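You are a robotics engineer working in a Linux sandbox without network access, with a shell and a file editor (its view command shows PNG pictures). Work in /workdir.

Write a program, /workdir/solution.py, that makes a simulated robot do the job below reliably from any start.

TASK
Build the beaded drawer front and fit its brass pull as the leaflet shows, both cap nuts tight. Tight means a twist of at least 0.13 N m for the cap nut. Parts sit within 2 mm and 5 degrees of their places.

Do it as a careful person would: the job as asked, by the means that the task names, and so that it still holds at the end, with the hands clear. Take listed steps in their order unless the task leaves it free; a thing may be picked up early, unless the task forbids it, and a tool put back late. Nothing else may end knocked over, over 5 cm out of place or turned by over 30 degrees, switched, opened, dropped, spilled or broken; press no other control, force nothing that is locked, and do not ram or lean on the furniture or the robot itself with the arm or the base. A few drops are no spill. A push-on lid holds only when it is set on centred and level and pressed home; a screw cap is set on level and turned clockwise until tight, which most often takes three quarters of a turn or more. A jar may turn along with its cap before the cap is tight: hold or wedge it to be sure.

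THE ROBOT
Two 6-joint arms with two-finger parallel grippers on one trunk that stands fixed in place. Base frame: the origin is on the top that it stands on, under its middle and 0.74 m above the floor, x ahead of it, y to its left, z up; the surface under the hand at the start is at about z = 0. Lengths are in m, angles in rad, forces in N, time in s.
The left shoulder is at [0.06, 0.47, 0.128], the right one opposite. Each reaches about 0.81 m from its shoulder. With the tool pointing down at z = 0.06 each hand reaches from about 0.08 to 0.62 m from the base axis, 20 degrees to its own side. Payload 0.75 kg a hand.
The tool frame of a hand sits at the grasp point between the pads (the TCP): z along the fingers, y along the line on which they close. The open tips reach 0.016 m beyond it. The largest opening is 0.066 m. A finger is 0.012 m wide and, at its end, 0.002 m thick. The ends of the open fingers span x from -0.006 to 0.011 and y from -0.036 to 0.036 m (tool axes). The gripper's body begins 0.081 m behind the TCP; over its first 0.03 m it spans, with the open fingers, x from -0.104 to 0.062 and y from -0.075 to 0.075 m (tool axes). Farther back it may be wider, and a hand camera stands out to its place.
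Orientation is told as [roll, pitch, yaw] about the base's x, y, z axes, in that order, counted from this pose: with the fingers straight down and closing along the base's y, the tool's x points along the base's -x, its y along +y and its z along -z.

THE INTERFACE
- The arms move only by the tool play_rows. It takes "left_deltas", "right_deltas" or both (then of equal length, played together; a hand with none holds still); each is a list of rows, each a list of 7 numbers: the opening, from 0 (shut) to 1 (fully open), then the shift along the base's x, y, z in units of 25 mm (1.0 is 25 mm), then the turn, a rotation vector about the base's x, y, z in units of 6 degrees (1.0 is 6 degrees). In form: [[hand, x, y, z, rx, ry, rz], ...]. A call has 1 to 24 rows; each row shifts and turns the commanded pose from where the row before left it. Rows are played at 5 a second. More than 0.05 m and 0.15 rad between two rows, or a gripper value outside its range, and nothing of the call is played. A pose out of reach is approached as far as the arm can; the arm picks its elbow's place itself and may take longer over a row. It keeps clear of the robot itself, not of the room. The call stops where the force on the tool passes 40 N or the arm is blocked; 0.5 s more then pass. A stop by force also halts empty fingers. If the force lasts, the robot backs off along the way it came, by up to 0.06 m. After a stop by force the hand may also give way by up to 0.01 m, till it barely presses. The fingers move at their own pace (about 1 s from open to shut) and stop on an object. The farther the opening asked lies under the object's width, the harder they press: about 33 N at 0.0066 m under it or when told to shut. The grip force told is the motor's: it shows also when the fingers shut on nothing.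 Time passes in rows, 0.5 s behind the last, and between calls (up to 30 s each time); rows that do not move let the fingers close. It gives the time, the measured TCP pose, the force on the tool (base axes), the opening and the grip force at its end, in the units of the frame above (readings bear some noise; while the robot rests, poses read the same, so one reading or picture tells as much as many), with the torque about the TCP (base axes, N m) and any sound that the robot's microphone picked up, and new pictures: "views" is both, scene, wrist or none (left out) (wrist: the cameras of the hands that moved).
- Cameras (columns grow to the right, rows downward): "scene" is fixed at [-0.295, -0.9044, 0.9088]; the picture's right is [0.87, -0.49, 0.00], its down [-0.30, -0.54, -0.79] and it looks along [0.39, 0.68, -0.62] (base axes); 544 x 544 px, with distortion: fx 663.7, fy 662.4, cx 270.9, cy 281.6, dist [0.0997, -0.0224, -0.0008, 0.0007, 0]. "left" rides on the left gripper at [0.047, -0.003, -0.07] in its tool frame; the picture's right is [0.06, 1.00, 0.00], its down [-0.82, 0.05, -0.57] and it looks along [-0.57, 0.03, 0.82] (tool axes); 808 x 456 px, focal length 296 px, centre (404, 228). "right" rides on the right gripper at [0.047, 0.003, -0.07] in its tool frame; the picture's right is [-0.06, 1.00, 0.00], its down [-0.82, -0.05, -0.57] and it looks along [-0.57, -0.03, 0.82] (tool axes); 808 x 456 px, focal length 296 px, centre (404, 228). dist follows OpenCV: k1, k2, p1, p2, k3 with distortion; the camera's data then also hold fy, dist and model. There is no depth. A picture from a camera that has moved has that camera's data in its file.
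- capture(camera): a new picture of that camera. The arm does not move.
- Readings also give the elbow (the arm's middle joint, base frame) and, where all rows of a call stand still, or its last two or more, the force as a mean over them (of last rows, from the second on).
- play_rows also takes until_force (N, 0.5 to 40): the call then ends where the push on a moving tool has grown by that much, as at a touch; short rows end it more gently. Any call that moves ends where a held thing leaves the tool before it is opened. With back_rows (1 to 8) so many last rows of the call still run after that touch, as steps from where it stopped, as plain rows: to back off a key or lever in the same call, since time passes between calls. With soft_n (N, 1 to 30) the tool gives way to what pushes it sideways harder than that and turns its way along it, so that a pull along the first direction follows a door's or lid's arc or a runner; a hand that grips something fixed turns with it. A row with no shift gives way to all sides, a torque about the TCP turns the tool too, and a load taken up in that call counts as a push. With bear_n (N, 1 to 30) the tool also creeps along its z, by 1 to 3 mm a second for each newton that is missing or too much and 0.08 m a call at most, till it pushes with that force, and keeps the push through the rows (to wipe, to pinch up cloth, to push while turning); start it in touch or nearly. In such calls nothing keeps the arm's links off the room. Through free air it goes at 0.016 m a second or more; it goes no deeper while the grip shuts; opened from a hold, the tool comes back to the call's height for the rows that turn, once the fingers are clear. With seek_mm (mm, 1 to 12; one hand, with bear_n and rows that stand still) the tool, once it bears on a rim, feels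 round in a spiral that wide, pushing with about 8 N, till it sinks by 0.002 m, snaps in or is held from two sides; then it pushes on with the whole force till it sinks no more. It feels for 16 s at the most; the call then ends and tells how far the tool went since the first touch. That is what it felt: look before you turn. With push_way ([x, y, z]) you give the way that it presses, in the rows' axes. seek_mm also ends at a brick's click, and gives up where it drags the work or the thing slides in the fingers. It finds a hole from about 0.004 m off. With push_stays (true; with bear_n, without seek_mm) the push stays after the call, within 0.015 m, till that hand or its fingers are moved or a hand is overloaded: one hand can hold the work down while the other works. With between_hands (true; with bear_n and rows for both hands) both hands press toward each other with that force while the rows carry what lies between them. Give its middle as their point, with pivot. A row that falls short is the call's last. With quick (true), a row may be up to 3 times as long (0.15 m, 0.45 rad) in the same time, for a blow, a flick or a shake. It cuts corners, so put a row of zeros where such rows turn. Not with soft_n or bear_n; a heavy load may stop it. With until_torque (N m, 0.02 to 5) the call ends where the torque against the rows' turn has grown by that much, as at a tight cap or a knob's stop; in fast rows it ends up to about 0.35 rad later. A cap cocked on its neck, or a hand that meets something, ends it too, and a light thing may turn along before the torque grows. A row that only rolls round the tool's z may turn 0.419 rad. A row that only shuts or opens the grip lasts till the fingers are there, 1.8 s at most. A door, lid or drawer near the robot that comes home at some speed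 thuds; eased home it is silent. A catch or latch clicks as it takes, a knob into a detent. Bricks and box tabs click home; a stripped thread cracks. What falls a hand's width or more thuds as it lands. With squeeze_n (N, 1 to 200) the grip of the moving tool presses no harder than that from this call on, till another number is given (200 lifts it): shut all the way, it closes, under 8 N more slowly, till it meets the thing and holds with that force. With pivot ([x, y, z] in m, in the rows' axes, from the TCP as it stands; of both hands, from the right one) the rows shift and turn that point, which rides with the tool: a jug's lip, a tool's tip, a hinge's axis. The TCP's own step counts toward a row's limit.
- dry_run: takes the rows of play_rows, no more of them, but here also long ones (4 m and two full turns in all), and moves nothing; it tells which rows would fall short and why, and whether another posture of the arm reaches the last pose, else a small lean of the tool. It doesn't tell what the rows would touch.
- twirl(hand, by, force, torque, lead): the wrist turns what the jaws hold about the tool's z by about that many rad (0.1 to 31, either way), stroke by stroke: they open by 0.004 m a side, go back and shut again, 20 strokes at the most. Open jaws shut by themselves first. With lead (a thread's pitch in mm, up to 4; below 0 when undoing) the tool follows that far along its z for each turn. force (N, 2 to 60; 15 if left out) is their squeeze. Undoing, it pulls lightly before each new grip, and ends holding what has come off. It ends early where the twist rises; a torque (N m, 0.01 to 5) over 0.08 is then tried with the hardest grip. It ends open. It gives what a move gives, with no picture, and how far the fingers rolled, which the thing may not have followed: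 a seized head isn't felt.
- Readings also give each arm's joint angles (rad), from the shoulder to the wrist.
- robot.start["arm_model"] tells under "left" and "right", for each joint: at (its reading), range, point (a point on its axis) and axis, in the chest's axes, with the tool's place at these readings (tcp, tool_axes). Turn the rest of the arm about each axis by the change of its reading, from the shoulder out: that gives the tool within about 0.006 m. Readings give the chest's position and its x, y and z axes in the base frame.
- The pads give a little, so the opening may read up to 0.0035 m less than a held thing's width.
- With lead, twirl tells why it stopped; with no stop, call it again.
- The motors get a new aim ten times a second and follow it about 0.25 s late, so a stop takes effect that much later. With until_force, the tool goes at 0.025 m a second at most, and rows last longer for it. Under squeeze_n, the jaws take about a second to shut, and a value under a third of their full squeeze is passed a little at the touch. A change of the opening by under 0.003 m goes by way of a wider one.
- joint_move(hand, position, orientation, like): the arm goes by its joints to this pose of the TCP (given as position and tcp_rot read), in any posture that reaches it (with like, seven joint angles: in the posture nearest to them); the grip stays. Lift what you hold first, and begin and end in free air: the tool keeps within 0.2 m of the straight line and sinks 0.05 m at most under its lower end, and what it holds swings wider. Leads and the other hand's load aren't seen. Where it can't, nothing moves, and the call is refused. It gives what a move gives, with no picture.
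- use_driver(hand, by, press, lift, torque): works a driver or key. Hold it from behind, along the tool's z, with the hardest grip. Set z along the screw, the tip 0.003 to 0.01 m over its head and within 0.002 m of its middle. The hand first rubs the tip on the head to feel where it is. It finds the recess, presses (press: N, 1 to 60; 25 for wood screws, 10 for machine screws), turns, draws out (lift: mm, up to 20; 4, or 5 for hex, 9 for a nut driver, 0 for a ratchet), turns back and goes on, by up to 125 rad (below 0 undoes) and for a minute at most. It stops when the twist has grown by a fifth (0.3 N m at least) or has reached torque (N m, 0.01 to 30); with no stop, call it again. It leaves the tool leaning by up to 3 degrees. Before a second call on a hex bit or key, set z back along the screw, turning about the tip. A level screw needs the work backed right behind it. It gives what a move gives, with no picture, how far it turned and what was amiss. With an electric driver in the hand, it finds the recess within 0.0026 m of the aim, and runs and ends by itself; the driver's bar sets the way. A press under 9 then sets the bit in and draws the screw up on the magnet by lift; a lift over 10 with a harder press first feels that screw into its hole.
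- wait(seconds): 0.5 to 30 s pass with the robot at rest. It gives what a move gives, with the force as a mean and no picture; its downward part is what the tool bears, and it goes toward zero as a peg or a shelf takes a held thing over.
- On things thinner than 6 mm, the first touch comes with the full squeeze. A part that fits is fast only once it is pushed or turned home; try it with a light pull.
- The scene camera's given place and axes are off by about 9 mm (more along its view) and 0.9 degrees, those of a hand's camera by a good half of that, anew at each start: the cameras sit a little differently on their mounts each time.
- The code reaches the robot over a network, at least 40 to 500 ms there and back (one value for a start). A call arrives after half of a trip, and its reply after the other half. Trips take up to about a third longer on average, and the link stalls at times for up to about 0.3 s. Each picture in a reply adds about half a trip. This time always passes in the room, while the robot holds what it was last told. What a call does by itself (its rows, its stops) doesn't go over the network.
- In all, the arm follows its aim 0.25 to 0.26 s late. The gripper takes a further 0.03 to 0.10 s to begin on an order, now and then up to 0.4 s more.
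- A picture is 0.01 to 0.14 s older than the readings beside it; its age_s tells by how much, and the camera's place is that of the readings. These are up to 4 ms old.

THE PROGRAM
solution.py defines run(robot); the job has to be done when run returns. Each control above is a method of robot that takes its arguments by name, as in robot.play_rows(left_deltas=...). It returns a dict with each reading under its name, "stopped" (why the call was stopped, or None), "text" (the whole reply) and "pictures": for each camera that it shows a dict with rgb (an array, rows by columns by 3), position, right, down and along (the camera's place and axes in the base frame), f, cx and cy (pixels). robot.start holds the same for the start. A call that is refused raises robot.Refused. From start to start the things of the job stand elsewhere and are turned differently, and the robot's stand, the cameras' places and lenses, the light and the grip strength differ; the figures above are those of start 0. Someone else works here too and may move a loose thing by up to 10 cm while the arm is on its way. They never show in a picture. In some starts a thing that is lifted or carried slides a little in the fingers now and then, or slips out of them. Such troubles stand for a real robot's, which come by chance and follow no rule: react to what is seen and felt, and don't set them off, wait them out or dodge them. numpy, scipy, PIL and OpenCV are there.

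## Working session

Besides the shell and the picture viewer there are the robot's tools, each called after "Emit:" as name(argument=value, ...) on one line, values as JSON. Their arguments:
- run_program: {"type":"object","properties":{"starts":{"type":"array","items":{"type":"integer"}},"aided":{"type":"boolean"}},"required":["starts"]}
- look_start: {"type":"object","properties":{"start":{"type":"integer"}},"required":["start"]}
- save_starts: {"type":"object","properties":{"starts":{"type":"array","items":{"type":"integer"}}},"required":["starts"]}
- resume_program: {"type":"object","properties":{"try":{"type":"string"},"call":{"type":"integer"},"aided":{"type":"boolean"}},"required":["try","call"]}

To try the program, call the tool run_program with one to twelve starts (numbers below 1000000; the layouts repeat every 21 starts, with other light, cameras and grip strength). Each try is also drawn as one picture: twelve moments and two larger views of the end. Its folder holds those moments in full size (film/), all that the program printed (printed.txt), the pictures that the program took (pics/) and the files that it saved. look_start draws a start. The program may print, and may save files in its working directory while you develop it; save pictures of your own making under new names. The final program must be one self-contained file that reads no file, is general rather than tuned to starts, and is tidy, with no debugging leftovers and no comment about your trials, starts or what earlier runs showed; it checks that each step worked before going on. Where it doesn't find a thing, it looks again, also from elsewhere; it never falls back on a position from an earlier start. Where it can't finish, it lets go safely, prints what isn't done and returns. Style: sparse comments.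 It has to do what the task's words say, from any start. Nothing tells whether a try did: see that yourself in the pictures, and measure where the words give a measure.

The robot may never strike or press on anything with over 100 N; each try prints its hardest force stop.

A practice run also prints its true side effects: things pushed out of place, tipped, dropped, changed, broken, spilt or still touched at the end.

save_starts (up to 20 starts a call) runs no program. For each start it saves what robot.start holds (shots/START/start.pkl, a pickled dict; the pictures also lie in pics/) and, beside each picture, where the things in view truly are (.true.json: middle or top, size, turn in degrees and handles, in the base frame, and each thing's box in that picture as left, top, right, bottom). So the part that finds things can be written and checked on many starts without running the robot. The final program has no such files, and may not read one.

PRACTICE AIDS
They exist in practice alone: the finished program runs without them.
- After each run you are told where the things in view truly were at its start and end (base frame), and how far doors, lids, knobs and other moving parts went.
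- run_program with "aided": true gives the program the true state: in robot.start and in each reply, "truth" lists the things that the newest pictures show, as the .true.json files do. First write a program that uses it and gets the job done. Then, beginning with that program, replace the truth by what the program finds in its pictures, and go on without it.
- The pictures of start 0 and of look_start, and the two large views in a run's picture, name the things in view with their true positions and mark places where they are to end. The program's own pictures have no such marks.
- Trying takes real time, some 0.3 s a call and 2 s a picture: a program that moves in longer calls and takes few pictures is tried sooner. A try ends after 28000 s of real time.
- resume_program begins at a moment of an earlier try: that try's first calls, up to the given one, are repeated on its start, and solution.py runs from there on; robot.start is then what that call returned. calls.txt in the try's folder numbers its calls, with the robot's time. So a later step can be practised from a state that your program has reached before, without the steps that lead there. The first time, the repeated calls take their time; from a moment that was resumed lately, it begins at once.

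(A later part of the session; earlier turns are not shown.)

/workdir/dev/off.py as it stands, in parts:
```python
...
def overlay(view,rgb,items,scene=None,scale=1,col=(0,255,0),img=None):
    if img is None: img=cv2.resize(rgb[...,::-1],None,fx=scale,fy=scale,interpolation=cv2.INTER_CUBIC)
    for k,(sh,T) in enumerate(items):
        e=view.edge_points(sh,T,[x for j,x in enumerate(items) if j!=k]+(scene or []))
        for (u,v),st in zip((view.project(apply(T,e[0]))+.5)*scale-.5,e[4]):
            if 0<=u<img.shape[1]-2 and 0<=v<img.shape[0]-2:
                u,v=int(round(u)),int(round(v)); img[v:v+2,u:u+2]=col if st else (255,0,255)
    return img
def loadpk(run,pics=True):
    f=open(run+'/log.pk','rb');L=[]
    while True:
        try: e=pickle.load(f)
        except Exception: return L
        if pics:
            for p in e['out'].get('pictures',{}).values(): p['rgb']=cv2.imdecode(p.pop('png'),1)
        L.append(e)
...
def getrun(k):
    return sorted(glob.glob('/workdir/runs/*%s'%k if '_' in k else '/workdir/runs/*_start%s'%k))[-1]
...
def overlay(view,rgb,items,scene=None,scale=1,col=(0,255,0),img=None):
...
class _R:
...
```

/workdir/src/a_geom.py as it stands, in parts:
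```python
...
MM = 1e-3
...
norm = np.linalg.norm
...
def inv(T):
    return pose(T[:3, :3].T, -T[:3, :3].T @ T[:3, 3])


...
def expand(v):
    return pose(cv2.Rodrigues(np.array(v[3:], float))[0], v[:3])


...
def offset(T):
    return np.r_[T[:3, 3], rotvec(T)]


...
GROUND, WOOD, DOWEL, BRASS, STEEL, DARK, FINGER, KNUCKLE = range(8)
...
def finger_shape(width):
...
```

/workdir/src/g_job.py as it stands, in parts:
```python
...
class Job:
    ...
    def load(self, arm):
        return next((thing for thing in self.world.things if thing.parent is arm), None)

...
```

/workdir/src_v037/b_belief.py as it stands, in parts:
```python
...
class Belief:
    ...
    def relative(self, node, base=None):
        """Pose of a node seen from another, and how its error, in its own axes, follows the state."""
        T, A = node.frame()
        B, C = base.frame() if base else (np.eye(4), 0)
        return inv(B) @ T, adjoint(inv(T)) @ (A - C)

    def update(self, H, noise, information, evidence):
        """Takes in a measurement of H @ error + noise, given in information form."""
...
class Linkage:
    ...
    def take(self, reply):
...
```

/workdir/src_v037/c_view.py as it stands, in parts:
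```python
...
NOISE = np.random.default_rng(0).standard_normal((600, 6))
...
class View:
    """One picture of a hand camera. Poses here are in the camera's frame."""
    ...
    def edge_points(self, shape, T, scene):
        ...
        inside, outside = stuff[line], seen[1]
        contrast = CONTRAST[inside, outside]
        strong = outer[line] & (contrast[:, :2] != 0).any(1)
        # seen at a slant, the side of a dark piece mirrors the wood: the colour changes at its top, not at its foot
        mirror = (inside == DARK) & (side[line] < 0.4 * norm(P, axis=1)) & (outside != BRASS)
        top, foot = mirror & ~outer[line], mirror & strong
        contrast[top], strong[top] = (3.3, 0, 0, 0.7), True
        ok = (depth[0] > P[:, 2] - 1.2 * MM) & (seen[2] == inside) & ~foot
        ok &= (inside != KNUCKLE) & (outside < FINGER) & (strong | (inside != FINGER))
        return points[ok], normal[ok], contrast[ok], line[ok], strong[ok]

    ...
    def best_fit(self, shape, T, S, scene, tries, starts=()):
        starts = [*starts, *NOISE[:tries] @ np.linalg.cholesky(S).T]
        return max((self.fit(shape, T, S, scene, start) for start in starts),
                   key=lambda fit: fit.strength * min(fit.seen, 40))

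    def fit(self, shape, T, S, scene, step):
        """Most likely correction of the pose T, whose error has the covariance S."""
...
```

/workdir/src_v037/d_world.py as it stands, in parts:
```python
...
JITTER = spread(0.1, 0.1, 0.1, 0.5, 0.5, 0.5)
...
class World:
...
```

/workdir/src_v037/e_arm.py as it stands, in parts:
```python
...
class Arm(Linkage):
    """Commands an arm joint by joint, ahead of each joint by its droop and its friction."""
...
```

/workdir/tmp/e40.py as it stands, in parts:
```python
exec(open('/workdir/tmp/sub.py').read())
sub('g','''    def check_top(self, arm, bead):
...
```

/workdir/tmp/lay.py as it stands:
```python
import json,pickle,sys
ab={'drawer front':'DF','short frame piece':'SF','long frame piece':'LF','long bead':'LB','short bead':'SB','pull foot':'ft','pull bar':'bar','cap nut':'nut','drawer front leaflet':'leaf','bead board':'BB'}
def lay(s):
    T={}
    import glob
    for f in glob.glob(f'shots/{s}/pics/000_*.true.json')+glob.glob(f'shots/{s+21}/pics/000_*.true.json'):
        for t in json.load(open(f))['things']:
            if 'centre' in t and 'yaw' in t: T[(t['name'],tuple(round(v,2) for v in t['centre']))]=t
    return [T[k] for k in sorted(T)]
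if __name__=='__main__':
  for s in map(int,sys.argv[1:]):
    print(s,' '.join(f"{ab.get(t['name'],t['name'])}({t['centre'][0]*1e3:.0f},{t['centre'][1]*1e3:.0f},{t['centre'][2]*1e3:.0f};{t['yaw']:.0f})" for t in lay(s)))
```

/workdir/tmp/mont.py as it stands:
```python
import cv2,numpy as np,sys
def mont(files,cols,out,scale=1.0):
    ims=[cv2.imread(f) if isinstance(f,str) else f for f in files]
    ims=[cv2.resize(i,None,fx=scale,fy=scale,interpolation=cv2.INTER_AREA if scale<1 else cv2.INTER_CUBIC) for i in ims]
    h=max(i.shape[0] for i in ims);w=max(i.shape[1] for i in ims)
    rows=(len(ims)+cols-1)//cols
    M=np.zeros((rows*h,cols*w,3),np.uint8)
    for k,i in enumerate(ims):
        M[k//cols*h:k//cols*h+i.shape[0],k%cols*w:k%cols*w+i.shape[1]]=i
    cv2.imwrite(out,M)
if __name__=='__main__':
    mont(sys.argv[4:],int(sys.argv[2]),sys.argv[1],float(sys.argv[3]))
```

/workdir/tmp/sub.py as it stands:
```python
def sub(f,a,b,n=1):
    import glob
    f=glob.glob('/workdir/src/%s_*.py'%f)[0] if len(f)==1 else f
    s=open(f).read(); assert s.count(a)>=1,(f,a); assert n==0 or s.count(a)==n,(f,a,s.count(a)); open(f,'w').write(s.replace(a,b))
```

View /workdir/tmp/a.png

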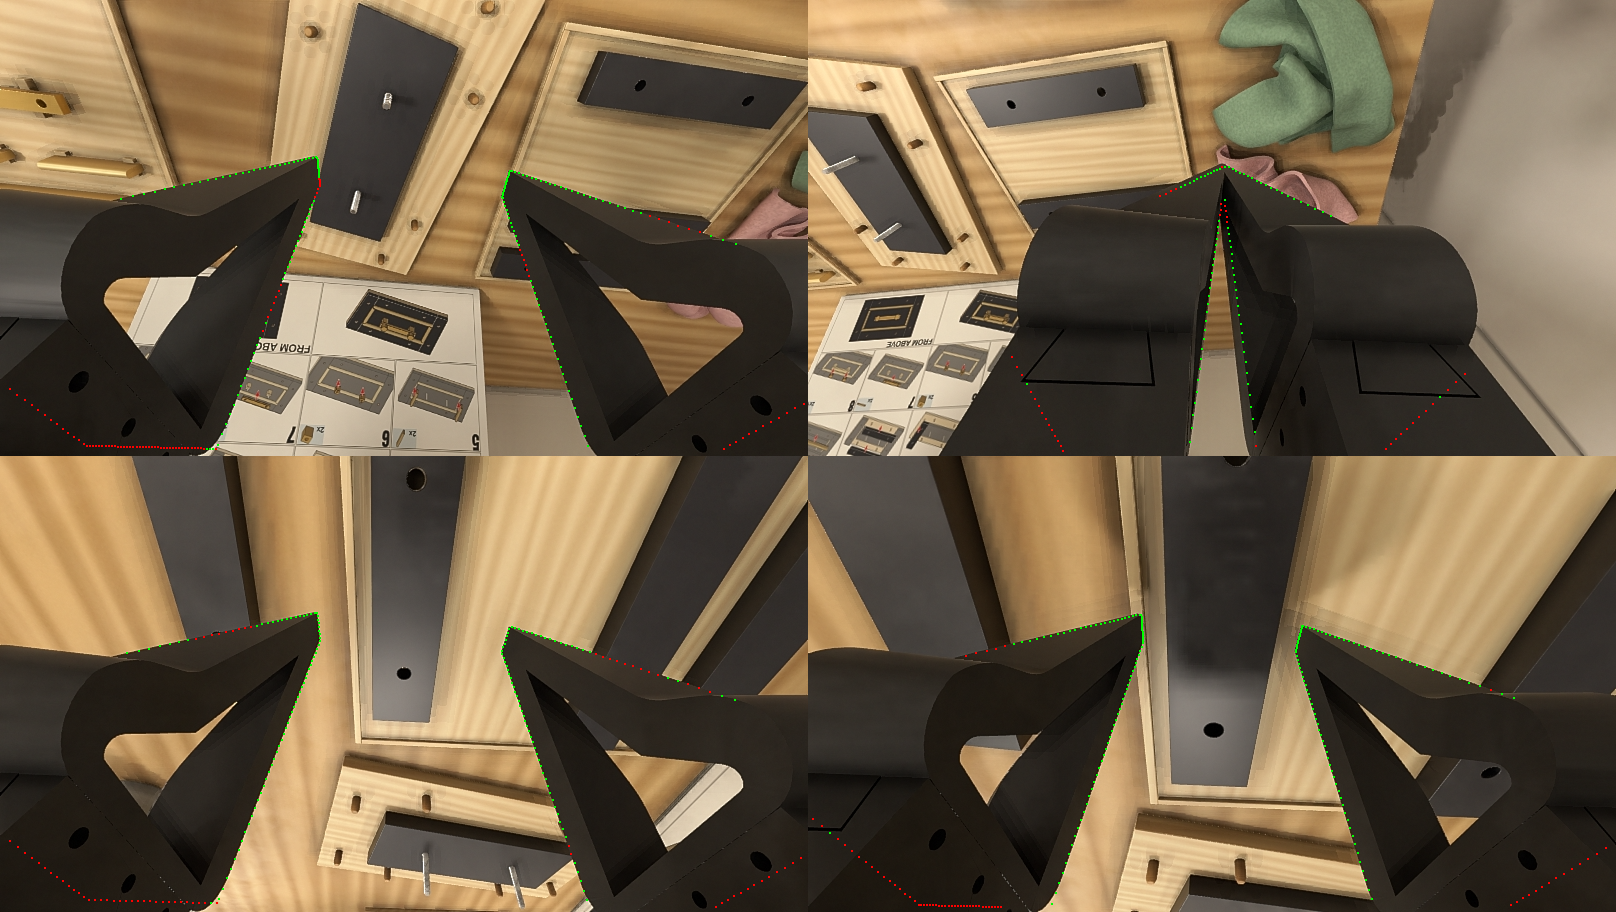

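```bash
cd /workdir; export OMP_NUM_THREADS=1; python - <<'E'
exec(open('/workdir/tmp/sub.py').read())
sub('c',"""        ok &= (inside != KNUCKLE) & (outside < FINGER) & (strong | (inside != FINGER))
""","""        ok &= (inside != KNUCKLE) & (outside < FINGER) & ((inside != FINGER) | strong & (points[:, 2] > -0.054))
""")
E
cat > tmp/f4.py <<'E'
exec(open('/workdir/dev/off.py').read())
import os
run=getrun('039_start293'); L=loadpk(run,False); r=_R(); r.start=L[0]['out']
w=World(); arms={s:Arm(w.belief,s,r) for s in ('left','right')}
starts={}
for d in sorted(glob.glob('/workdir/runs/*_start*')):
    k=int(d.split('start')[-1])
    if k not in starts and os.path.exists(d+'/pics/000_left.png'): starts[k]=d
keys=sorted(starts)[int(sys.argv[1])::2]; out={}
for k in keys:
    for s,arm in arms.items():
        p=json.load(open(starts[k]+'/pics/000_%s.json'%s)); p['rgb']=cv2.imread(starts[k]+'/pics/000_%s.png'%s)[...,::-1]
        v,fingers=View(p),finger_shape(0.066); T,H=w.belief.relative(arm,arm.camera); S=H@w.belief.P@H.T+4*JITTER
        fits=[v.fit(fingers,T,S,[],st) for st in NOISE[:32]@np.linalg.cholesky(S).T]
        cor=[offset(T@inv(T@expand(f.step)))*1e3 for f in fits]
        b=max(range(16),key=lambda i:fits[i].strength); b2=max(range(32),key=lambda i:fits[i].strength)
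        near=[norm((cor[i]-cor[b2])[:3])<1.5 for i in range(32)]
        riv=max([(fits[i].strength,i) for i in range(32) if not near[i]],default=(0,b2))
        print(k,s[0],'%.0f/%.2f/%.2f'%(fits[b].seen,fits[b].support,fits[b].strength),cor[b],'hits',sum(near[:16]),sum(near),'SAME' if near[b] else 'DIFF','rival %.2f'%riv[0],(cor[riv[1]]-cor[b2])[:3],flush=True)
E
(python tmp/f4.py 0 > tmp/o0.txt & python tmp/f4.py 1 > tmp/o1.txt; wait); cat tmp/o0.txt tmp/o1.txt | sort -n
```

```text
0 l 176/0.94/0.92 [ 1.1 -0.  -8.8 -2.1  2.6 -1.1] hits 16 32 SAME rival 0.00 [0. 0. 0.]
0 r 242/0.99/0.96 [-6.5  2.8  1.   3.3  2.5 10.6] hits 15 31 SAME rival 0.26 [  3.6 -10.4  -4.2]
1 l 228/0.97/0.88 [ 0.7 -1.4  6.4 -5.6  6.   5. ] hits 14 29 SAME rival 0.62 [  3.9   4.  -10.7]
1 r 230/0.72/0.68 [ 7.5  7.2  9.2  2.2 -6.  10.2] hits 3 9 SAME rival 0.67 [-1.8  1.8 -2. ]
108 l 237/0.91/0.86 [ 3.3  1.   3.2 -1.2  9.  -1.6] hits 16 32 SAME rival 0.00 [0. 0. 0.]
108 r 174/0.95/0.91 [-0.9  0.2 -7.6 -2.9 -3.4 -3. ] hits 16 30 SAME rival 0.72 [-5.  -2.2  9.6]
111 l 177/0.75/0.69 [ 1.7  2.1 -5.8  3.1 -4.9  3.6] hits 15 31 SAME rival 0.43 [-0.6 -5.6  5.6]
111 r 235/0.86/0.81 [ 0.   1.8  5.4 -9.2 -1.7  1.2] hits 15 31 SAME rival 0.28 [  8.9 -16.1 -10.6]
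121 l 177/0.88/0.84 [-2.7  1.4 -4.2 -6.4  5.3  4.9] hits 15 31 SAME rival 0.42 [ 0.3 -4.8  4.5]
121 r 173/0.98/0.95 [ 2.8  1.3 -6.5 -2.2 -1.9  5.3] hits 15 30 SAME rival 0.75 [-4.9 -2.2  8.7]
125 l 176/0.99/0.89 [-4.3  1.3 -3.  -9.8 -2.5 -4.3] hits 15 31 SAME rival 0.46 [ 0.1 -4.5  4.5]
125 r 174/1.00/0.96 [ 1.8  0.3 -2.4  5.4 -6.6  1.8] hits 16 32 SAME rival 0.00 [0. 0. 0.]
210 l 239/0.92/0.88 [-0.2 -0.9  0.5  5.7  3.9 -6.1] hits 16 32 SAME rival 0.00 [0. 0. 0.]
210 r 236/0.97/0.94 [-2.5  3.6  6.1 -0.1  0.4 -1.2] hits 15 31 SAME rival 0.26 [  6.7 -16.2  -4.8]
211 l 242/0.91/0.88 [ 1.8  1.5  2.6 -2.   1.9 -0.7] hits 16 32 SAME rival 0.00 [0. 0. 0.]
211 r 231/0.95/0.91 [-3.4  3.3  7.   2.3 -1.7 -4.4] hits 15 29 SAME rival 0.40 [ -0.5   9.8 -10.2]
214 l 229/0.93/0.87 [5.2 4.2 8.7 0.4 3.7 0.8] hits 15 29 SAME rival 0.24 [ -8.1 -15.9 -10.8]
214 r 175/0.99/0.96 [ 1.3  2.7 -3.2 -2.  -2.  16.7] hits 16 32 SAME rival 0.00 [0. 0. 0.]
215 l 225/0.81/0.76 [ 0.3  2.3  9.4 -1.9  7.6  4.5] hits 14 28 SAME rival 0.51 [ -2.9   4.1 -10.1]
215 r 173/0.94/0.89 [ 4.3 -1.  -8.5  1.1 -2.6 -2.6] hits 16 32 SAME rival 0.00 [0. 0. 0.]
217 l 173/0.91/0.88 [ -0.5  -4.2  -3.9  12.2   4.2 -16.4] hits 16 32 SAME rival 0.00 [0. 0. 0.]
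217 r 237/0.95/0.91 [-2.1 -2.   1.9 -5.9 -0.4 -1.8] hits 16 32 SAME rival 0.00 [0. 0. 0.]
218 l 235/0.87/0.83 [ 5.9  2.6  5.7 -4.8  4.4  0.3] hits 15 29 SAME rival 0.53 [-0.8  1.7 -4.2]
218 r 179/0.97/0.91 [ 0.9  6.8 -5.1  3.8  0.2  2.6] hits 14 28 SAME rival 0.67 [-4.4 -2.7  9.6]
219 l 228/0.89/0.87 [-2.3 -6.1  3.7 -4.4  1.8  0.9] hits 13 27 SAME rival 0.43 [  0.5  11.  -11.9]
219 r 209/0.89/0.85 [-0.8  7.1 17.7  0.1  7.8  7.4] hits 7 10 SAME rival 0.52 [ 3.1  1.6 -5.8]
220 l 242/0.90/0.84 [-0.5  3.   3.  -0.1  5.  -6.5] hits 15 30 SAME rival 0.28 [ -8.8 -14.3 -13.3]
220 r 179/0.96/0.93 [-0.3  3.5 -1.9 -3.5  2.6 -1.2] hits 16 32 SAME rival 0.00 [0. 0. 0.]
221 l 176/0.92/0.88 [-0.6  4.4 -7.  -9.5 12.3  0.3] hits 15 30 SAME rival 0.47 [ 0.9 -3.1  3.1]
221 r 176/0.95/0.93 [-5.4  2.5 -7.3  9.1 -2.4  1.8] hits 16 32 SAME rival 0.00 [0. 0. 0.]
222 l 175/0.90/0.87 [ 0.3 -0.2 -2.1 -3.3  9.5  2.9] hits 16 32 SAME rival 0.00 [0. 0. 0.]
222 r 160/0.86/0.83 [ -3.    2.  -12.2  -4.5   1.5   4.8] hits 14 30 SAME rival 0.63 [-4.5 -2.6 10.6]
223 l 232/0.92/0.87 [ 2.3 -0.1  5.5  6.2  6.7 -0.8] hits 16 32 SAME rival 0.00 [0. 0. 0.]
223 r 176/1.00/0.96 [ 1.9 -0.3 -2.4  0.9  0.8  6.1] hits 16 32 SAME rival 0.00 [0. 0. 0.]
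224 l 236/0.92/0.86 [-1.3  3.9  5.5 -7.6  1.1 -5.7] hits 16 30 SAME rival 0.25 [-11.2 -14.3 -17.1]
224 r 174/0.95/0.92 [-3.4 -1.8 -1.2 -8.7 -7.3  4.6] hits 16 31 SAME rival 0.73 [-5.2 -2.2 10.2]
225 l 174/0.93/0.88 [-0.8 -1.6 -2.4  4.9  6.5  7.1] hits 16 32 SAME rival 0.00 [0. 0. 0.]
225 r 243/1.00/0.97 [ 0.3 -0.6  0.9  1.5  0.4  0.1] hits 16 32 SAME rival 0.00 [0. 0. 0.]
227 l 180/0.91/0.87 [-3.4  4.6 -2.  -1.4  1.8  6.8] hits 15 31 SAME rival 0.44 [  0.3 -11.5  11.4]
227 r 229/1.00/0.96 [ 0.8  7.9 10.6 -5.7 -6.5 -1.5] hits 12 25 SAME rival 0.61 [ 2.7  3.8 -9.5]
228 l 230/0.85/0.80 [-1.   5.2  8.9  2.5  5.1 -0.6] hits 13 28 SAME rival 0.50 [ 0.5  1.4 -5.7]
228 r 159/0.96/0.92 [  2.7   5.9 -12.1  -4.7   3.6   0.6] hits 15 29 SAME rival 0.67 [-4.4 -2.3  9. ]
229 l 241/0.96/0.88 [ 1.4 -2.8 -0.1 -3.9  2.1 -3.6] hits 16 32 SAME rival 0.00 [0. 0. 0.]
229 r 229/0.99/0.97 [-3.3 -1.7  5.7 -4.5 -8.3 -4. ] hits 16 32 SAME rival 0.00 [0. 0. 0.]
232 l 179/0.91/0.85 [-2.4  7.3  2.8 -0.3  8.5 -4.5] hits 15 29 SAME rival 0.26 [ -4.4 -16.1   1.8]
232 r 161/0.92/0.89 [-6.2  7.6 -9.3  4.8 -4.   6.5] hits 14 29 SAME rival 0.64 [-4.2 -3.  11.6]
238 l 173/0.89/0.84 [ 3.9 -0.5 -2.9  3.4  6.5 -7.4] hits 16 32 SAME rival 0.00 [0. 0. 0.]
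238 r 223/0.94/0.90 [ -0.2   3.9  10.7  -2.2   1.4 -10.1] hits 10 23 SAME rival 0.61 [ 1.6  1.8 -5.1]
253 l 221/1.00/0.93 [1.8 0.3 9.6 4.4 4.3 3.1] hits 15 30 SAME rival 0.65 [ 3.4  3.2 -8.8]
253 r 174/0.95/0.90 [-2.  -1.3 -4.9  1.2 -4.8  3.8] hits 16 32 SAME rival 0.00 [0. 0. 0.]
254 l 176/0.93/0.89 [-1.5  3.4 -1.  -0.1  5.9  5. ] hits 16 32 SAME rival 0.00 [0. 0. 0.]
254 r 161/1.00/0.96 [-5.3  7.2 -8.9 -4.6 -5.3  9.1] hits 16 30 SAME rival 0.70 [-4.4 -2.8 11.3]
258 l 230/0.88/0.81 [ 2.1  2.7  8.1 -4.   3.6  0.8] hits 15 30 SAME rival 0.44 [ 3.   2.3 -6.5]
258 r 173/0.98/0.93 [-3.2  1.8 -1.1 -2.  -8.9  8.2] hits 16 32 SAME rival 0.00 [0. 0. 0.]
259 l 175/0.87/0.84 [ -0.6  -2.4  -8.2 -10.    1.5  -1. ] hits 16 32 SAME rival 0.00 [0. 0. 0.]
259 r 179/0.97/0.92 [ -4.4   2.4  -5.8  -5.3 -10.2  14.7] hits 16 31 SAME rival 0.67 [-4.7 -2.4 10.6]
261 l 228/0.92/0.87 [ 1.3 -2.4  5.3  7.9  9.1  4.2] hits 16 32 SAME rival 0.00 [0. 0. 0.]
261 r 236/1.00/0.95 [ -1.5   0.6   4.8 -10.    6.3   1.3] hits 15 31 SAME rival 0.28 [  8.4 -15.7  -8.4]
262 l 241/0.89/0.84 [ 2.4 -3.2 -1.2  1.9 -0.7 -4.9] hits 16 32 SAME rival 0.00 [0. 0. 0.]
262 r 202/0.95/0.88 [-0.9 -3.  16.7 -9.1 -0.6  4.6] hits 10 20 SAME rival 0.48 [  7.8   4.7 -25.9]
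263 l 236/0.91/0.87 [ 3.  -1.8  3.3 -4.6  7.1  4.3] hits 16 32 SAME rival 0.00 [0. 0. 0.]
263 r 235/0.90/0.87 [ -1.8  -1.6   4.3 -10.8   1.9  -0.2] hits 16 32 SAME rival 0.00 [0. 0. 0.]
264 l 175/0.90/0.86 [-0.7  0.4 -5.2 -2.3  3.3  7.3] hits 15 31 SAME rival 0.44 [ 0.1 -4.3  4.1]
264 r 225/0.96/0.93 [-0.9 -2.6  6.5  6.9 -1.   6.6] hits 16 32 SAME rival 0.00 [0. 0. 0.]
266 l 177/0.88/0.83 [-1.4  3.9  1.6 -3.3 -0.9 -2.2] hits 16 32 SAME rival 0.00 [0. 0. 0.]
266 r 175/0.95/0.92 [ 4.6 -0.4 -6.3 -9.  -7.3  4.9] hits 16 32 SAME rival 0.00 [0. 0. 0.]
267 l 161/0.88/0.83 [ -1.1   1.2 -11.8   4.    3.7   7.9] hits 15 31 SAME rival 0.56 [-4.7 -3.2 11.1]
267 r 238/0.98/0.93 [-4.5  3.7  5.6 -5.9 -3.5  4. ] hits 15 29 SAME rival 0.53 [  3.8   4.9 -13.2]
271 l 172/0.98/0.90 [ 1.4 -2.  -2.9  3.8  6.7  5. ] hits 16 32 SAME rival 0.00 [0. 0. 0.]
271 r 223/0.85/0.81 [ 2.9  2.   9.1 -6.  -1.   6.2] hits 13 25 SAME rival 0.51 [-1.5  2.4 -6. ]
272 l 228/0.89/0.84 [4.5 2.3 8.1 2.6 2.5 3. ] hits 15 29 SAME rival 0.35 [ -3.9   3.3 -15.4]
272 r 173/0.96/0.92 [ 1.5  0.5 -3.2 -1.8 -3.   3.2] hits 16 30 SAME rival 0.77 [-4.9 -2.4  9. ]
273 l 176/0.94/0.91 [-1.  -1.3 -8.   6.8 -2.2 -2.2] hits 16 32 SAME rival 0.00 [0. 0. 0.]
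273 r 233/1.00/0.97 [ 0.  -1.9  3.  -1.1  5.5 -0.5] hits 16 32 SAME rival 0.00 [0. 0. 0.]
274 l 224/1.00/0.88 [-2.8 -3.3  7.2 -6.4 -0.8 -4. ] hits 14 30 SAME rival 0.67 [ 2.   2.2 -6.1]
274 r 217/0.88/0.83 [ 1.3  3.7 13.  -7.5 -6.9  7.6] hits 12 23 SAME rival 0.62 [-2.   2.  -1.7]
275 l 234/0.89/0.84 [ 1.4  0.3  4.8 -2.   6.9 -5. ] hits 16 32 SAME rival 0.00 [0. 0. 0.]
275 r 220/1.00/0.97 [-1.2 -3.1  8.1 -4.6 -0.4 -1.3] hits 16 32 SAME rival 0.00 [0. 0. 0.]
276 l 243/0.79/0.74 [-5.7  6.9  4.4 11.1  2.3  2. ] hits 15 29 SAME rival 0.21 [  9.6 -15.5 -11.2]
276 r 241/0.91/0.85 [ 0.4  2.4  2.9  7.2  4.  -1.7] hits 16 32 SAME rival 0.00 [0. 0. 0.]
277 l 175/0.82/0.77 [ -4.8  -0.7  -1.7 -11.6   1.5  -0.7] hits 16 32 SAME rival 0.00 [0. 0. 0.]
277 r 201/1.00/0.92 [ 1.5 -2.  16.7  0.9  6.6 12.1] hits 12 26 SAME rival 0.66 [ 1.4  1.2 -3.5]
278 l 180/0.80/0.77 [ 0.4  6.4  0.7  1.8 10.3  3.2] hits 15 30 SAME rival 0.47 [ 0.9 -6.   5.7]
278 r 237/0.94/0.89 [ 1.   0.3  2.8  2.5 -0.9  3.8] hits 16 32 SAME rival 0.00 [0. 0. 0.]
279 l 220/0.82/0.72 [-0.8  6.8 13.5  6.   6.6  3.6] hits 11 22 SAME rival 0.46 [-0.8  7.3 -7.2]
279 r 236/1.00/0.94 [ 0.8  0.2  2.3  4.5 -4.8 -1.9] hits 16 32 SAME rival 0.00 [0. 0. 0.]
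280 l 227/0.93/0.89 [ 0.4  1.1  7.9 -3.7  5.5  3.3] hits 16 31 SAME rival 0.52 [-2.5  3.2 -8.6]
280 r 176/0.97/0.93 [ 1.1  3.4 -0.6  3.9 -5.2 -3.9] hits 16 32 SAME rival 0.00 [0. 0. 0.]
281 l 241/0.90/0.86 [ 2.8  2.1  2.7 -5.4  6.5 -4. ] hits 16 31 SAME rival 0.47 [-2.   2.8 -7.5]
281 r 178/0.95/0.92 [ 0.8  7.8  2.2 -0.6 -1.3  6.9] hits 15 29 SAME rival 0.24 [-6.5 -8.7 -6.7]
282 l 231/0.91/0.89 [ 0.   1.4  6.6  0.  -0.2 -3.3] hits 16 32 SAME rival 0.00 [0. 0. 0.]
282 r 239/0.94/0.90 [-1.8  5.5  5.2  1.8  5.3  3.2] hits 15 30 SAME rival 0.28 [  7.1 -15.6  -4.7]
283 l 209/0.84/0.81 [ 1.5  0.5 15.  -3.3  5.1  0. ] hits 10 23 SAME rival 0.55 [-1.3  1.9 -4.9]
283 r 239/0.93/0.89 [ 6.1  1.2  2.1 -6.   1.3  7.4] hits 16 32 SAME rival 0.00 [0. 0. 0.]
284 l 224/0.87/0.81 [-1.7 -0.9  7.7 -1.6  9.1  3.2] hits 16 32 SAME rival 0.00 [0. 0. 0.]
284 r 174/0.97/0.93 [ -1.6  -0.8 -10.6   0.2  -5.9   4.9] hits 14 28 SAME rival 0.73 [-5.5 -2.2  9.9]
285 l 176/0.89/0.86 [-0.9  0.5 -1.9 -5.2 10.1 -2.8] hits 16 32 SAME rival 0.00 [0. 0. 0.]
285 r 237/0.99/0.94 [-5.2  1.   3.9  2.4 -8.1  1.3] hits 15 31 SAME rival 0.33 [ 1.6 -1.1 -9.6]
286 l 176/0.92/0.87 [ 2.9  2.6 -7.9 -2.   4.4  9.1] hits 15 31 SAME rival 0.44 [-0.1 -2.9  2.7]
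286 r 226/1.00/0.96 [-2.8  0.8  7.8 -5.1  2.3  0.7] hits 13 27 SAME rival 0.66 [ 0.7  0.8 -2.4]
287 l 176/0.85/0.80 [-1.7  3.4 -3.6 -3.6  6.9  4.6] hits 16 32 SAME rival 0.00 [0. 0. 0.]
287 r 175/0.95/0.91 [-4.7  5.6  0.6 -3.6  0.7  1.9] hits 15 30 SAME rival 0.27 [  6.2 -18.9  -3.1]
288 l 239/0.90/0.87 [ 2.3 -0.1  2.8  1.   9.9 -8.6] hits 16 32 SAME rival 0.00 [0. 0. 0.]
288 r 241/0.93/0.89 [-0.2 -0.5  0.2  3.3  4.1  9.1] hits 16 32 SAME rival 0.00 [0. 0. 0.]
289 l 160/0.85/0.80 [  9.4   0.6 -12.1  -2.9  10.    2.4] hits 12 25 SAME rival 0.54 [-2.1 -0.8  7.2]
289 r 174/0.99/0.95 [-2.5 -2.5 -4.5 -3.9 -3.6 -5.1] hits 16 32 SAME rival 0.00 [0. 0. 0.]
290 l 175/0.92/0.88 [ 2.2  6.  -7.1 -0.1  6.9  7. ] hits 15 30 SAME rival 0.61 [ 4.6 -2.7 10.3]
290 r 230/0.93/0.89 [ 3.4 -3.5  2.7  5.8 -5.4  2.8] hits 15 31 SAME rival 0.75 [-5.2 -2.1  8.3]
291 l 233/0.85/0.79 [ 0.7  1.5  5.5 -4.5  3.2  7.4] hits 16 31 SAME rival 0.33 [ 0.3  8.1 -8.4]
291 r 232/0.87/0.81 [ 0.8 -4.1  2.6  0.4 -6.4  5.9] hits 16 32 SAME rival 0.00 [0. 0. 0.]
292 l 175/0.97/0.89 [  1.8  -3.9 -11.2   2.   -0.9  -4.8] hits 14 30 SAME rival 0.28 [-9.5 10.  18.9]
292 r 242/0.96/0.92 [ 1.9 -5.2 -1.7 -5.3 -6.3  3.1] hits 16 32 SAME rival 0.00 [0. 0. 0.]
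293 l 177/0.81/0.78 [-3.8  5.7 -7.7  1.7 13.4 -9.2] hits 14 29 SAME rival 0.60 [ 4.4 -2.3  8.5]
293 r 233/1.00/0.95 [ 4.1 -3.4  2.4  1.6 -1.3 -3.2] hits 16 32 SAME rival 0.00 [0. 0. 0.]
```

```bash
cd /workdir; export OMP_NUM_THREADS=1; cat > tmp/f5.py <<'E'
exec(open('/workdir/dev/off.py').read())
import os
run=getrun('039_start293'); L=loadpk(run,False); r=_R(); r.start=L[0]['out']
w=World(); arms={s:Arm(w.belief,s,r) for s in ('left','right')}
starts={}
for d in sorted(glob.glob('/workdir/runs/*_start*')):
    k=int(d.split('start')[-1])
    if k not in starts and os.path.exists(d+'/pics/000_left.png'): starts[k]=d
ims=[]
for k,s in ((1,'right'),(276,'left'),(279,'left'),(111,'left')):
    arm=arms[s]
    p=json.load(open(starts[k]+'/pics/000_%s.json'%s)); p['rgb']=cv2.imread(starts[k]+'/pics/000_%s.png'%s)[...,::-1]
    v,fingers=View(p),finger_shape(0.066); T,H=w.belief.relative(arm,arm.camera); S=H@w.belief.P@H.T+4*JITTER
    f=v.best_fit(fingers,T,S,[],16); print(k,starts[k],f.support,f.strength,offset(T@inv(T@expand(f.step)))*1e3)
    g=v.fit(fingers,T,S,[],f.step); print('   again',g.support,g.strength,offset(T@inv(T@expand(g.step)))*1e3)
    g=v.best_fit(fingers,T,4*S,[],16); print('   wide',g.support,g.strength,offset(T@inv(T@expand(g.step)))*1e3)
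    ims.append(overlay(v,v.rgb,[(fingers,T@expand(f.step))],None,1))
mont(ims,2,'tmp/a.png',1)
E
python tmp/f5.py
```

```text
1 /workdir/runs/033_start1 0.7217391304347824 0.6799917103337629 [ 7.5  7.2  9.2  2.2 -6.  10.2]
   again 0.6956521739130432 0.6679492767988009 [ 7.5  7.1  9.2  0.5 -5.9 10.3]
   wide 0.7077625570776249 0.6835896705587622 [ 10.    5.5  11.4  -2.3 -31.2  27.8]
276 /workdir/runs/037_start276 0.7901234567901234 0.735444737797195 [-5.7  6.9  4.4 11.1  2.3  2. ]
   again 0.7818930041152263 0.7305085362191915 [-5.7  6.9  4.4 11.3  2.2  2. ]
   wide 0.7988505747126439 0.7427420160839058 [-5.7  6.9  4.4 12.2  2.3  2.2]
279 /workdir/runs/038_start279 0.8181818181818179 0.7201838307793738 [-0.8  6.8 13.5  6.   6.6  3.6]
   again 0.8181818181818182 0.7204130717452476 [-0.8  6.8 13.5  5.9  6.7  3.6]
   wide 0.817351598173516 0.7201456463468716 [-0.8  6.8 13.6  6.2  7.2  3.7]
111 /workdir/runs/023_start111 0.7457627118644067 0.6893588815057934 [ 1.7  2.1 -5.8  3.1 -4.9  3.6]
   again 0.7374301675977657 0.6793955966841696 [ 1.6  2.1 -5.8  2.9 -4.6  3.3]
   wide 0.7528735632183907 0.6936447227522464 [ 1.7  2.2 -5.8  3.2 -5.6  3.8]
```

View /workdir/tmp/a.png

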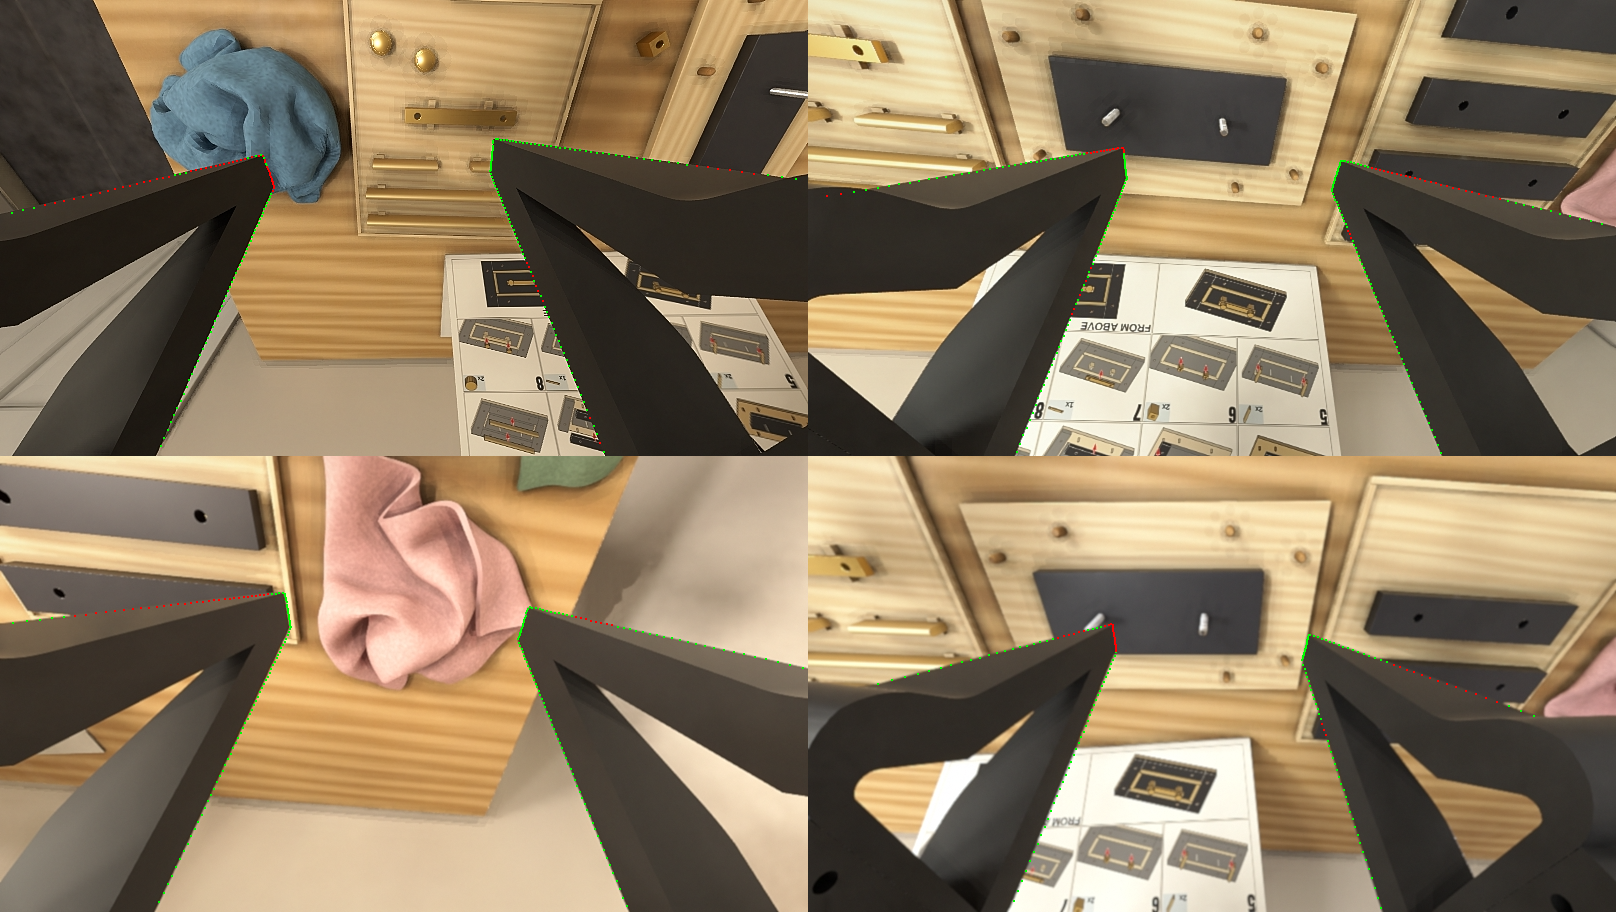

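```bash
cd /workdir; export OMP_NUM_THREADS=1; cat > tmp/f6.py <<'E'
exec(open('/workdir/dev/off.py').read())
runs=(sorted(glob.glob('/workdir/runs/03[24]_start*'))+[getrun('039_start293')])[int(sys.argv[1])::2]
for run in runs:
    L=loadpk(run,False); r=_R(); r.start=L[0]['out']
    for p in r.start['pictures'].values(): p['rgb']=cv2.imdecode(p['png'],1)
    for side in ('left','right'):
        w=World(); arm=Arm(w.belief,side,r); nominal=arm.camera.local.copy(); S0=None; sup=[]; wide=[]
        for e in L:
            p=e['out']['pictures'].get(side)
            if not p or e['n']>28: continue
            p['rgb']=cv2.imdecode(p['png'],1); arm.reply=e['out']; arm.take(e['out'])
            v,fingers=View(p),finger_shape(arm.width); T,H=w.belief.relative(arm,arm.camera); S=H@w.belief.P@H.T+4*JITTER
            if S0 is None: S0=S
            fit=v.best_fit(fingers,T,S,[],16 if S[0,0]>(2*MM)**2 else 1); sup.append(fit.support)
            if fit.support > 0.6 and fit.seen > 30: w.belief.update(H, 4 * JITTER, fit.information, fit.evidence)
            if len(sup)==1: first=offset(inv(nominal)@arm.camera.local)*1e3
            if len(sup) in (3,8):
                g=v.best_fit(fingers,inv(nominal),S0,[],8); wide.append('%.2f %s'%(g.support,offset(inv(nominal)@inv(inv(nominal)@expand(g.step)))[:3]*1e3-first[:3]))
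        print(run[-3:],side[0],' '.join('%2.0f'%(s*99) for s in sup),first[:3],'drift',offset(inv(nominal)@arm.camera.local)*1e3-first,*wide,flush=True)
E
(python tmp/f6.py 0 > tmp/o0.txt & python tmp/f6.py 1 > tmp/o1.txt; wait); cat tmp/o0.txt tmp/o1.txt | sort -n
```

```text
219 l 89 34 48 47 46 46 46 50 47 42 47 [-2.  -6.4  3.4] drift [0. 0. 0. 0. 0. 0.] 0.63 [ 0.5 -0.1 -7.4] 0.70 [ 0.5 -0.2 -6.8]
219 r 88 54 84 77 71 79 78 75 75 83 84 [ 0.3  7.1 17.3] drift [ 0.3 -0.3  0.  -2.7 -2.6  1.7] 0.82 [ 0.5  1.6 -7. ] 0.75 [ 0.5  1.7 -6.7]
220 l 90 44 58 60 64 66 60 55 69 68 66 [-0.3  2.8  2.6] drift [-0.2 -0.5  0.  -2.8  0.4  0.1] 0.68 [ 0.4 -0.3 -1.3] 0.61 [ 0.3 -1.5  0.8]
220 r 96 72 71 70 62 67 70 65 79 78 79 [ 0.9  3.3 -2.4] drift [ 0.2 -0.5  0.2 -1.3 -1.  -1.1] 0.77 [ 0.1 -1.9  3.7] 0.58 [ 0.2 -1.5  4.1]
221 l 91 52 58 54 58 49 61 68 56 63 57 [-1.6  3.9 -7.6] drift [-0.5 -0.3  0.1 -0.7  2.6  0.3] 0.66 [ 0.5 -2.4  7.8] 0.68 [ 0.5 -1.9  9.2]
221 r 95 80 79 70 71 47 82 80 75 82 80 [-5.2  1.4 -8.6] drift [-0.3 -0.5  0.3 -1.3  0.6  0.8] 0.78 [ 0.1 -2.4  8. ] 0.78 [ 0.2 -2.4  8.4]
222 l 89 46 63 66 66 68 66 61 50 67 61 [-0.8 -1.1 -2.9] drift [-0.1 -0.7  0.  -3.2  1.2  1.5] 0.64 [ 0.7 -1.  -0. ] 0.76 [ 0.4 -1.5  3.5]
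222 r 85 65 76 74 69 51 79 73 74 81 76 [ -2.4   1.2 -13.2] drift [-0.3 -0.8  0.6 -0.6  1.6 -1.5] 0.73 [-0.3 -3.2 13.6] 0.72 [-0.2 -3.2 13.4]
223 l 91 51 74 72 77 79 87 82 75 77 77 [ 2.5 -0.5  5.7] drift [ 0.4 -0.7  0.2 -2.7 -2.9  0.7] 0.82 [ 0.8 -0.6 -1.6] 0.85 [ 0.7 -1.  -0.5]
223 r 98 38 53 54 52 32 52 48 47 51 47 [ 2.2  0.  -3.1] drift [0. 0. 0. 0. 0. 0.] 0.66 [-0.2 -2.1  2.3] 0.57 [-0.2 -2.   0.5]
224 l 92 40 48 59 57 57 67 57 66 58 58 [-2.   3.2  5.1] drift [-0.4 -0.3  0.  -1.2  1.6 -0. ] 0.62 [-0.2  0.7 -2.2] 0.69 [-0.1 -0.3 -2. ]
224 r 94 83 80 82 67 53 76 78 75 87 83 [-3.5 -3.  -2.1] drift [-0.2 -0.9  0.3 -4.1  2.5 -1.6] 0.81 [-0.6 -1.7  6.2] 0.78 [-0.6 -1.8  6.2]
225 l 92 49 59 55 58 53 56 53 54 55 55 [-1.4 -1.9 -2.5] drift [0. 0. 0. 0. 0. 0.] 0.61 [ 0.2 -0.7 -0.3] 0.67 [ 0.4 -1.2 -1.8]
225 r 99 52 58 62 47 64 62 64 53 62 61 [ 0.2 -1.3  0.7] drift [ 0.3 -0.5  0.1 -2.6 -1.2 -0.2] 0.71 [-0.1 -1.8  0.2] 0.74 [-0.  -1.8  0.6]
227 l 90 33 51 54 46 54 64 53 55 49 57 [-3.9  4.6 -2. ] drift [-0.3 -0.1  0.   0.9  1.6  0.2] 0.69 [-0.7 -2.3  5.7] 0.70 [-0.8 -3.3  9.6]
227 r 99 56 73 72 49 69 75 62 68 71 72 [ 0.5 10.3 10.1] drift [ 0.7 -0.7  0.1 -3.6 -4.6 -0.6] 0.75 [ 0.4 -0.4 -2.9] 0.62 [ 0.4 -0.5 -1.4]
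228 l 84 45 63 70 74 70 65 65 48 70 51 [-0.8  4.6  9. ] drift [-0.6 -0.8  0.1 -3.2  4.1  0.8] 0.77 [-0.3 -0.4 -4.3] 0.75 [-0.3 -0.3 -4.9]
228 r 95 31 39 48 39 52 38 40 39 41 43 [  3.3   6.  -13.2] drift [0. 0. 0. 0. 0. 0.] 0.52 [ 0.2 -3.8 11.4] 0.64 [ 0.2 -3.7 18.1]
229 l 95 52 61 60 54 58 50 62 42 65 62 [ 1.7 -2.9 -0.3] drift [ 0.3 -0.7  0.2 -2.3 -2.5  0.2] 0.66 [ 0.7 -1.   0.8] 0.77 [ 0.8 -1.4  3.3]
229 r 97 83 74 75 60 68 83 77 55 83 87 [-2.8 -1.7  5.3] drift [-0.3 -0.8  0.2 -3.9  1.5 -1.3] 0.78 [-0.6 -0.9  0.5] 0.82 [-0.5 -0.9  0.5]
232 l 91 41 49 61 68 47 66 59 45 58 46 [-2.6  7.4  2.2] drift [-0.8 -0.5  0.1 -3.2  4.3  0.1] 0.68 [-0.1 -1.6  0.4] 0.79 [-0.1 -2.3  5.1]
232 r 91 75 73 73 73 57 62 75 75 65 76 [-5.1  7.6 -9.5] drift [-0.5 -0.5  0.2 -2.   2.4  0.4] 0.76 [-0.4 -2.3  7.2] 0.71 [-0.4 -2.5  7.5]
238 l 88 55 75 79 82 79 75 75 66 79 78 [ 3.5 -0.5 -2.5] drift [ 0.3 -0.8  0.3 -2.8 -1.2  0.2] 0.73 [ 0.6 -1.7  5.5] 0.75 [ 0.7 -1.8  4.9]
238 r 93 55 62 64 53 42 65 61 65 72 69 [-0.5  3.8 10.6] drift [ 0.2 -0.6 -0.  -4.1 -1.9 -0.4] 0.62 [ 0.6  1.3 -8.6] 0.69 [ 0.6  0.5 -5.8]
253 l 99 70 83 74 81 70 73 85 75 85 81 [ 1.1 -0.7  9. ] drift [ 0.3 -0.7  0.2 -2.2 -3.3  0.8] 0.86 [ 0.7 -0.  -3.8] 0.86 [ 0.7 -0.1 -3.5]
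253 r 93 64 60 59 60 63 64 60 55 66 60 [-0.8 -2.8 -6.1] drift [-0.1 -0.8  0.1 -3.5  0.6 -1.4] 0.70 [-0.6 -2.1  7.4] 0.68 [-0.7 -2.2  7.9]
254 l 92 36 51 56 65 59 52 55 41 54 61 [-2.3  2.7 -1.5] drift [-0.3 -0.2  0.  -0.1  2.   0.4] 0.60 [-0.1 -1.7  1.8] 0.65 [-0.3 -2.2  6.3]
254 r 99 44 77 76 71 57 80 73 73 77 76 [-4.9  6.1 -9.8] drift [-0.4 -0.7  0.2 -3.1  1.3  0.3] 0.78 [-0.5 -2.4  7.4] 0.74 [-0.5 -2.4  6.9]
258 l 87 75 73 83 77 84 80 89 73 77 71 [2.3 1.7 7.5] drift [ 0.3 -0.6  0.2 -2.4 -2.2  0. ] 0.74 [ 0.4 -0.1 -1.6] 0.90 [ 0.4 -0.2 -1.7]
258 r 96 77 76 74 68 63 81 77 55 71 80 [-1.8  1.5 -1.7] drift [-0.  -0.7  0.2 -3.  -0.4 -1.2] 0.79 [-0.9 -1.6  4.1] 0.78 [-0.8 -1.6  4. ]
259 l 86 35 56 63 57 63 54 54 60 63 65 [-1.1 -2.8 -8.6] drift [-0.  -0.7  0.2 -2.9 -0.1  0.9] 0.63 [ 0.3 -1.8  8.9] 0.60 [ 0.2 -1.9  9.8]
259 r 96 60 73 70 72 45 74 71 73 77 74 [-4.2  1.6 -6.4] drift [-0.  -0.9  0.3 -3.8 -0.7 -0.5] 0.74 [-0.8 -2.2  7.3] 0.74 [-0.8 -2.3  7.6]
261 l 91 48 61 66 61 59 64 67 52 65 66 [ 0.1 -3.   5.1] drift [ 0.4 -0.8  0.1 -3.1 -2.5  0.4] 0.62 [ 0.8 -0.2 -6. ] 0.69 [ 0.6 -0.3 -5.4]
261 r 99 65 75 80 68 62 84 76 73 84 80 [-1.8 -0.2  3.9] drift [-0.4 -0.7  0.  -4.1  4.1 -1.2] 0.85 [-0.3 -0.3 -2. ] 0.79 [-0.3 -0.3 -1.8]
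262 l 88 55 56 64 64 66 58 59 67 65 67 [ 1.6 -3.7 -1.8] drift [ 0.4 -0.8  0.2 -2.5 -2.4 -0.1] 0.67 [ 0.6 -1.6  4.4] 0.75 [ 0.6 -1.8  7.8]
262 r 93 65 61 60 51 52 58 52 61 68 66 [-0.8 -4.2 15.5] drift [-0.5 -0.5 -0.1 -4.6  4.1 -1.1] 0.64 [ -0.6   2.  -15.3] 0.55 [ -0.7   1.8 -15.7]
263 l 90 76 85 80 84 84 76 89 82 85 80 [ 3.4 -2.2  2.4] drift [ 0.4 -0.7  0.3 -2.4 -3.1  0.9] 0.88 [ 0.6 -1.2  2.4] 0.90 [ 0.6 -1.3  2.5]
263 r 89 79 76 72 72 61 81 79 73 84 75 [-0.8 -2.   4.1] drift [-0.9 -0.8  0.2 -5.1  8.3 -1.9] 0.80 [-0.6 -0.6 -0.9] 0.80 [-0.6 -0.7  0.1]
264 l 89 54 63 65 62 62 60 62 55 64 59 [-1.7  0.3 -5.1] drift [-0.3 -0.4  0.1 -2.2  0.8  0.3] 0.77 [ 0.2 -1.3  5.3] 0.74 [ 0.1 -1.9  6.3]
264 r 95 60 62 62 57 50 65 64 55 68 66 [-1.2 -3.2  5.7] drift [-0.3 -0.6  0.  -2.9  3.1 -1.4] 0.78 [-0.6 -1.2 -2.3] 0.78 [-0.7 -0.9 -3. ]
266 l 87 50 63 67 69 68 64 62 70 66 68 [-3.   3.7  1.3] drift [-0.5 -0.2  0.1 -0.4  2.   0.4] 0.65 [-0.1 -0.2  1.3] 0.70 [-0.1 -0.9  0.8]
266 r 93 48 54 43 36 41 42 35 47 47 46 [ 4.2 -1.1 -7.6] drift [0. 0. 0. 0. 0. 0.] 0.63 [ 0.1 -2.7  8.1] 0.62 [ 0.  -2.4  7.5]
267 l 88 45 58 60 61 59 63 59 50 61 61 [ -1.4   1.1 -13.1] drift [-0.2 -0.3  0.1  0.2  1.9  1.2] 0.56 [ 0.5 -4.2 16.2] 0.53 [-0.1 -3.3 10.8]
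267 r 97 53 79 77 54 78 82 85 78 83 78 [-4.4  3.4  5.4] drift [-0.4 -0.6  0.1 -3.1  1.2 -0. ] 0.81 [-0.7 -0.4 -0.9] 0.86 [-0.7 -0.3 -1.2]
271 l 97 57 72 70 62 72 72 80 55 73 68 [ 1.4 -2.8 -3.2] drift [ 0.3 -0.8  0.1 -4.3 -3.   1.7] 0.77 [ 0.9 -1.7  4.8] 0.87 [ 0.8 -1.9  5.2]
271 r 85 47 47 40 40 38 49 48 39 44 44 [3.8 1.6 9.1] drift [0. 0. 0. 0. 0. 0.] 0.62 [  0.5   1.5 -12.6] 0.50 [-0.2 -9.6 -4.2]
272 l 88 66 71 71 79 64 78 77 69 80 76 [4.1 2.4 8.1] drift [ 0.3 -0.6  0.2 -2.  -0.5  0.1] 0.72 [ 0.4 -0.1 -2.3] 0.79 [ 0.4 -0.3 -1.9]
272 r 95 54 55 55 41 43 48 44 47 52 53 [ 1.3  0.6 -3.1] drift [0. 0. 0. 0. 0. 0.] 0.68 [-0.6 -0.9 -2.4] 0.52 [-0.3 -1.9  0.9]
293 l 81 45 40 48 52 45 44 45 35 53 46 [-3.7  5.7 -7.5] drift [0. 0. 0. 0. 0. 0.] 0.66 [ 0.5 -3.5  9.5] 0.73 [ 0.7 -3.  12.9]
293 r 99 50 53 43 36 39 53 42 44 54 49 [ 4.2 -3.4  2.2] drift [0. 0. 0. 0. 0. 0.] 0.64 [ 0.  -0.4 -5.7] 0.42 [-1.3 -1.5 -2.6]
```

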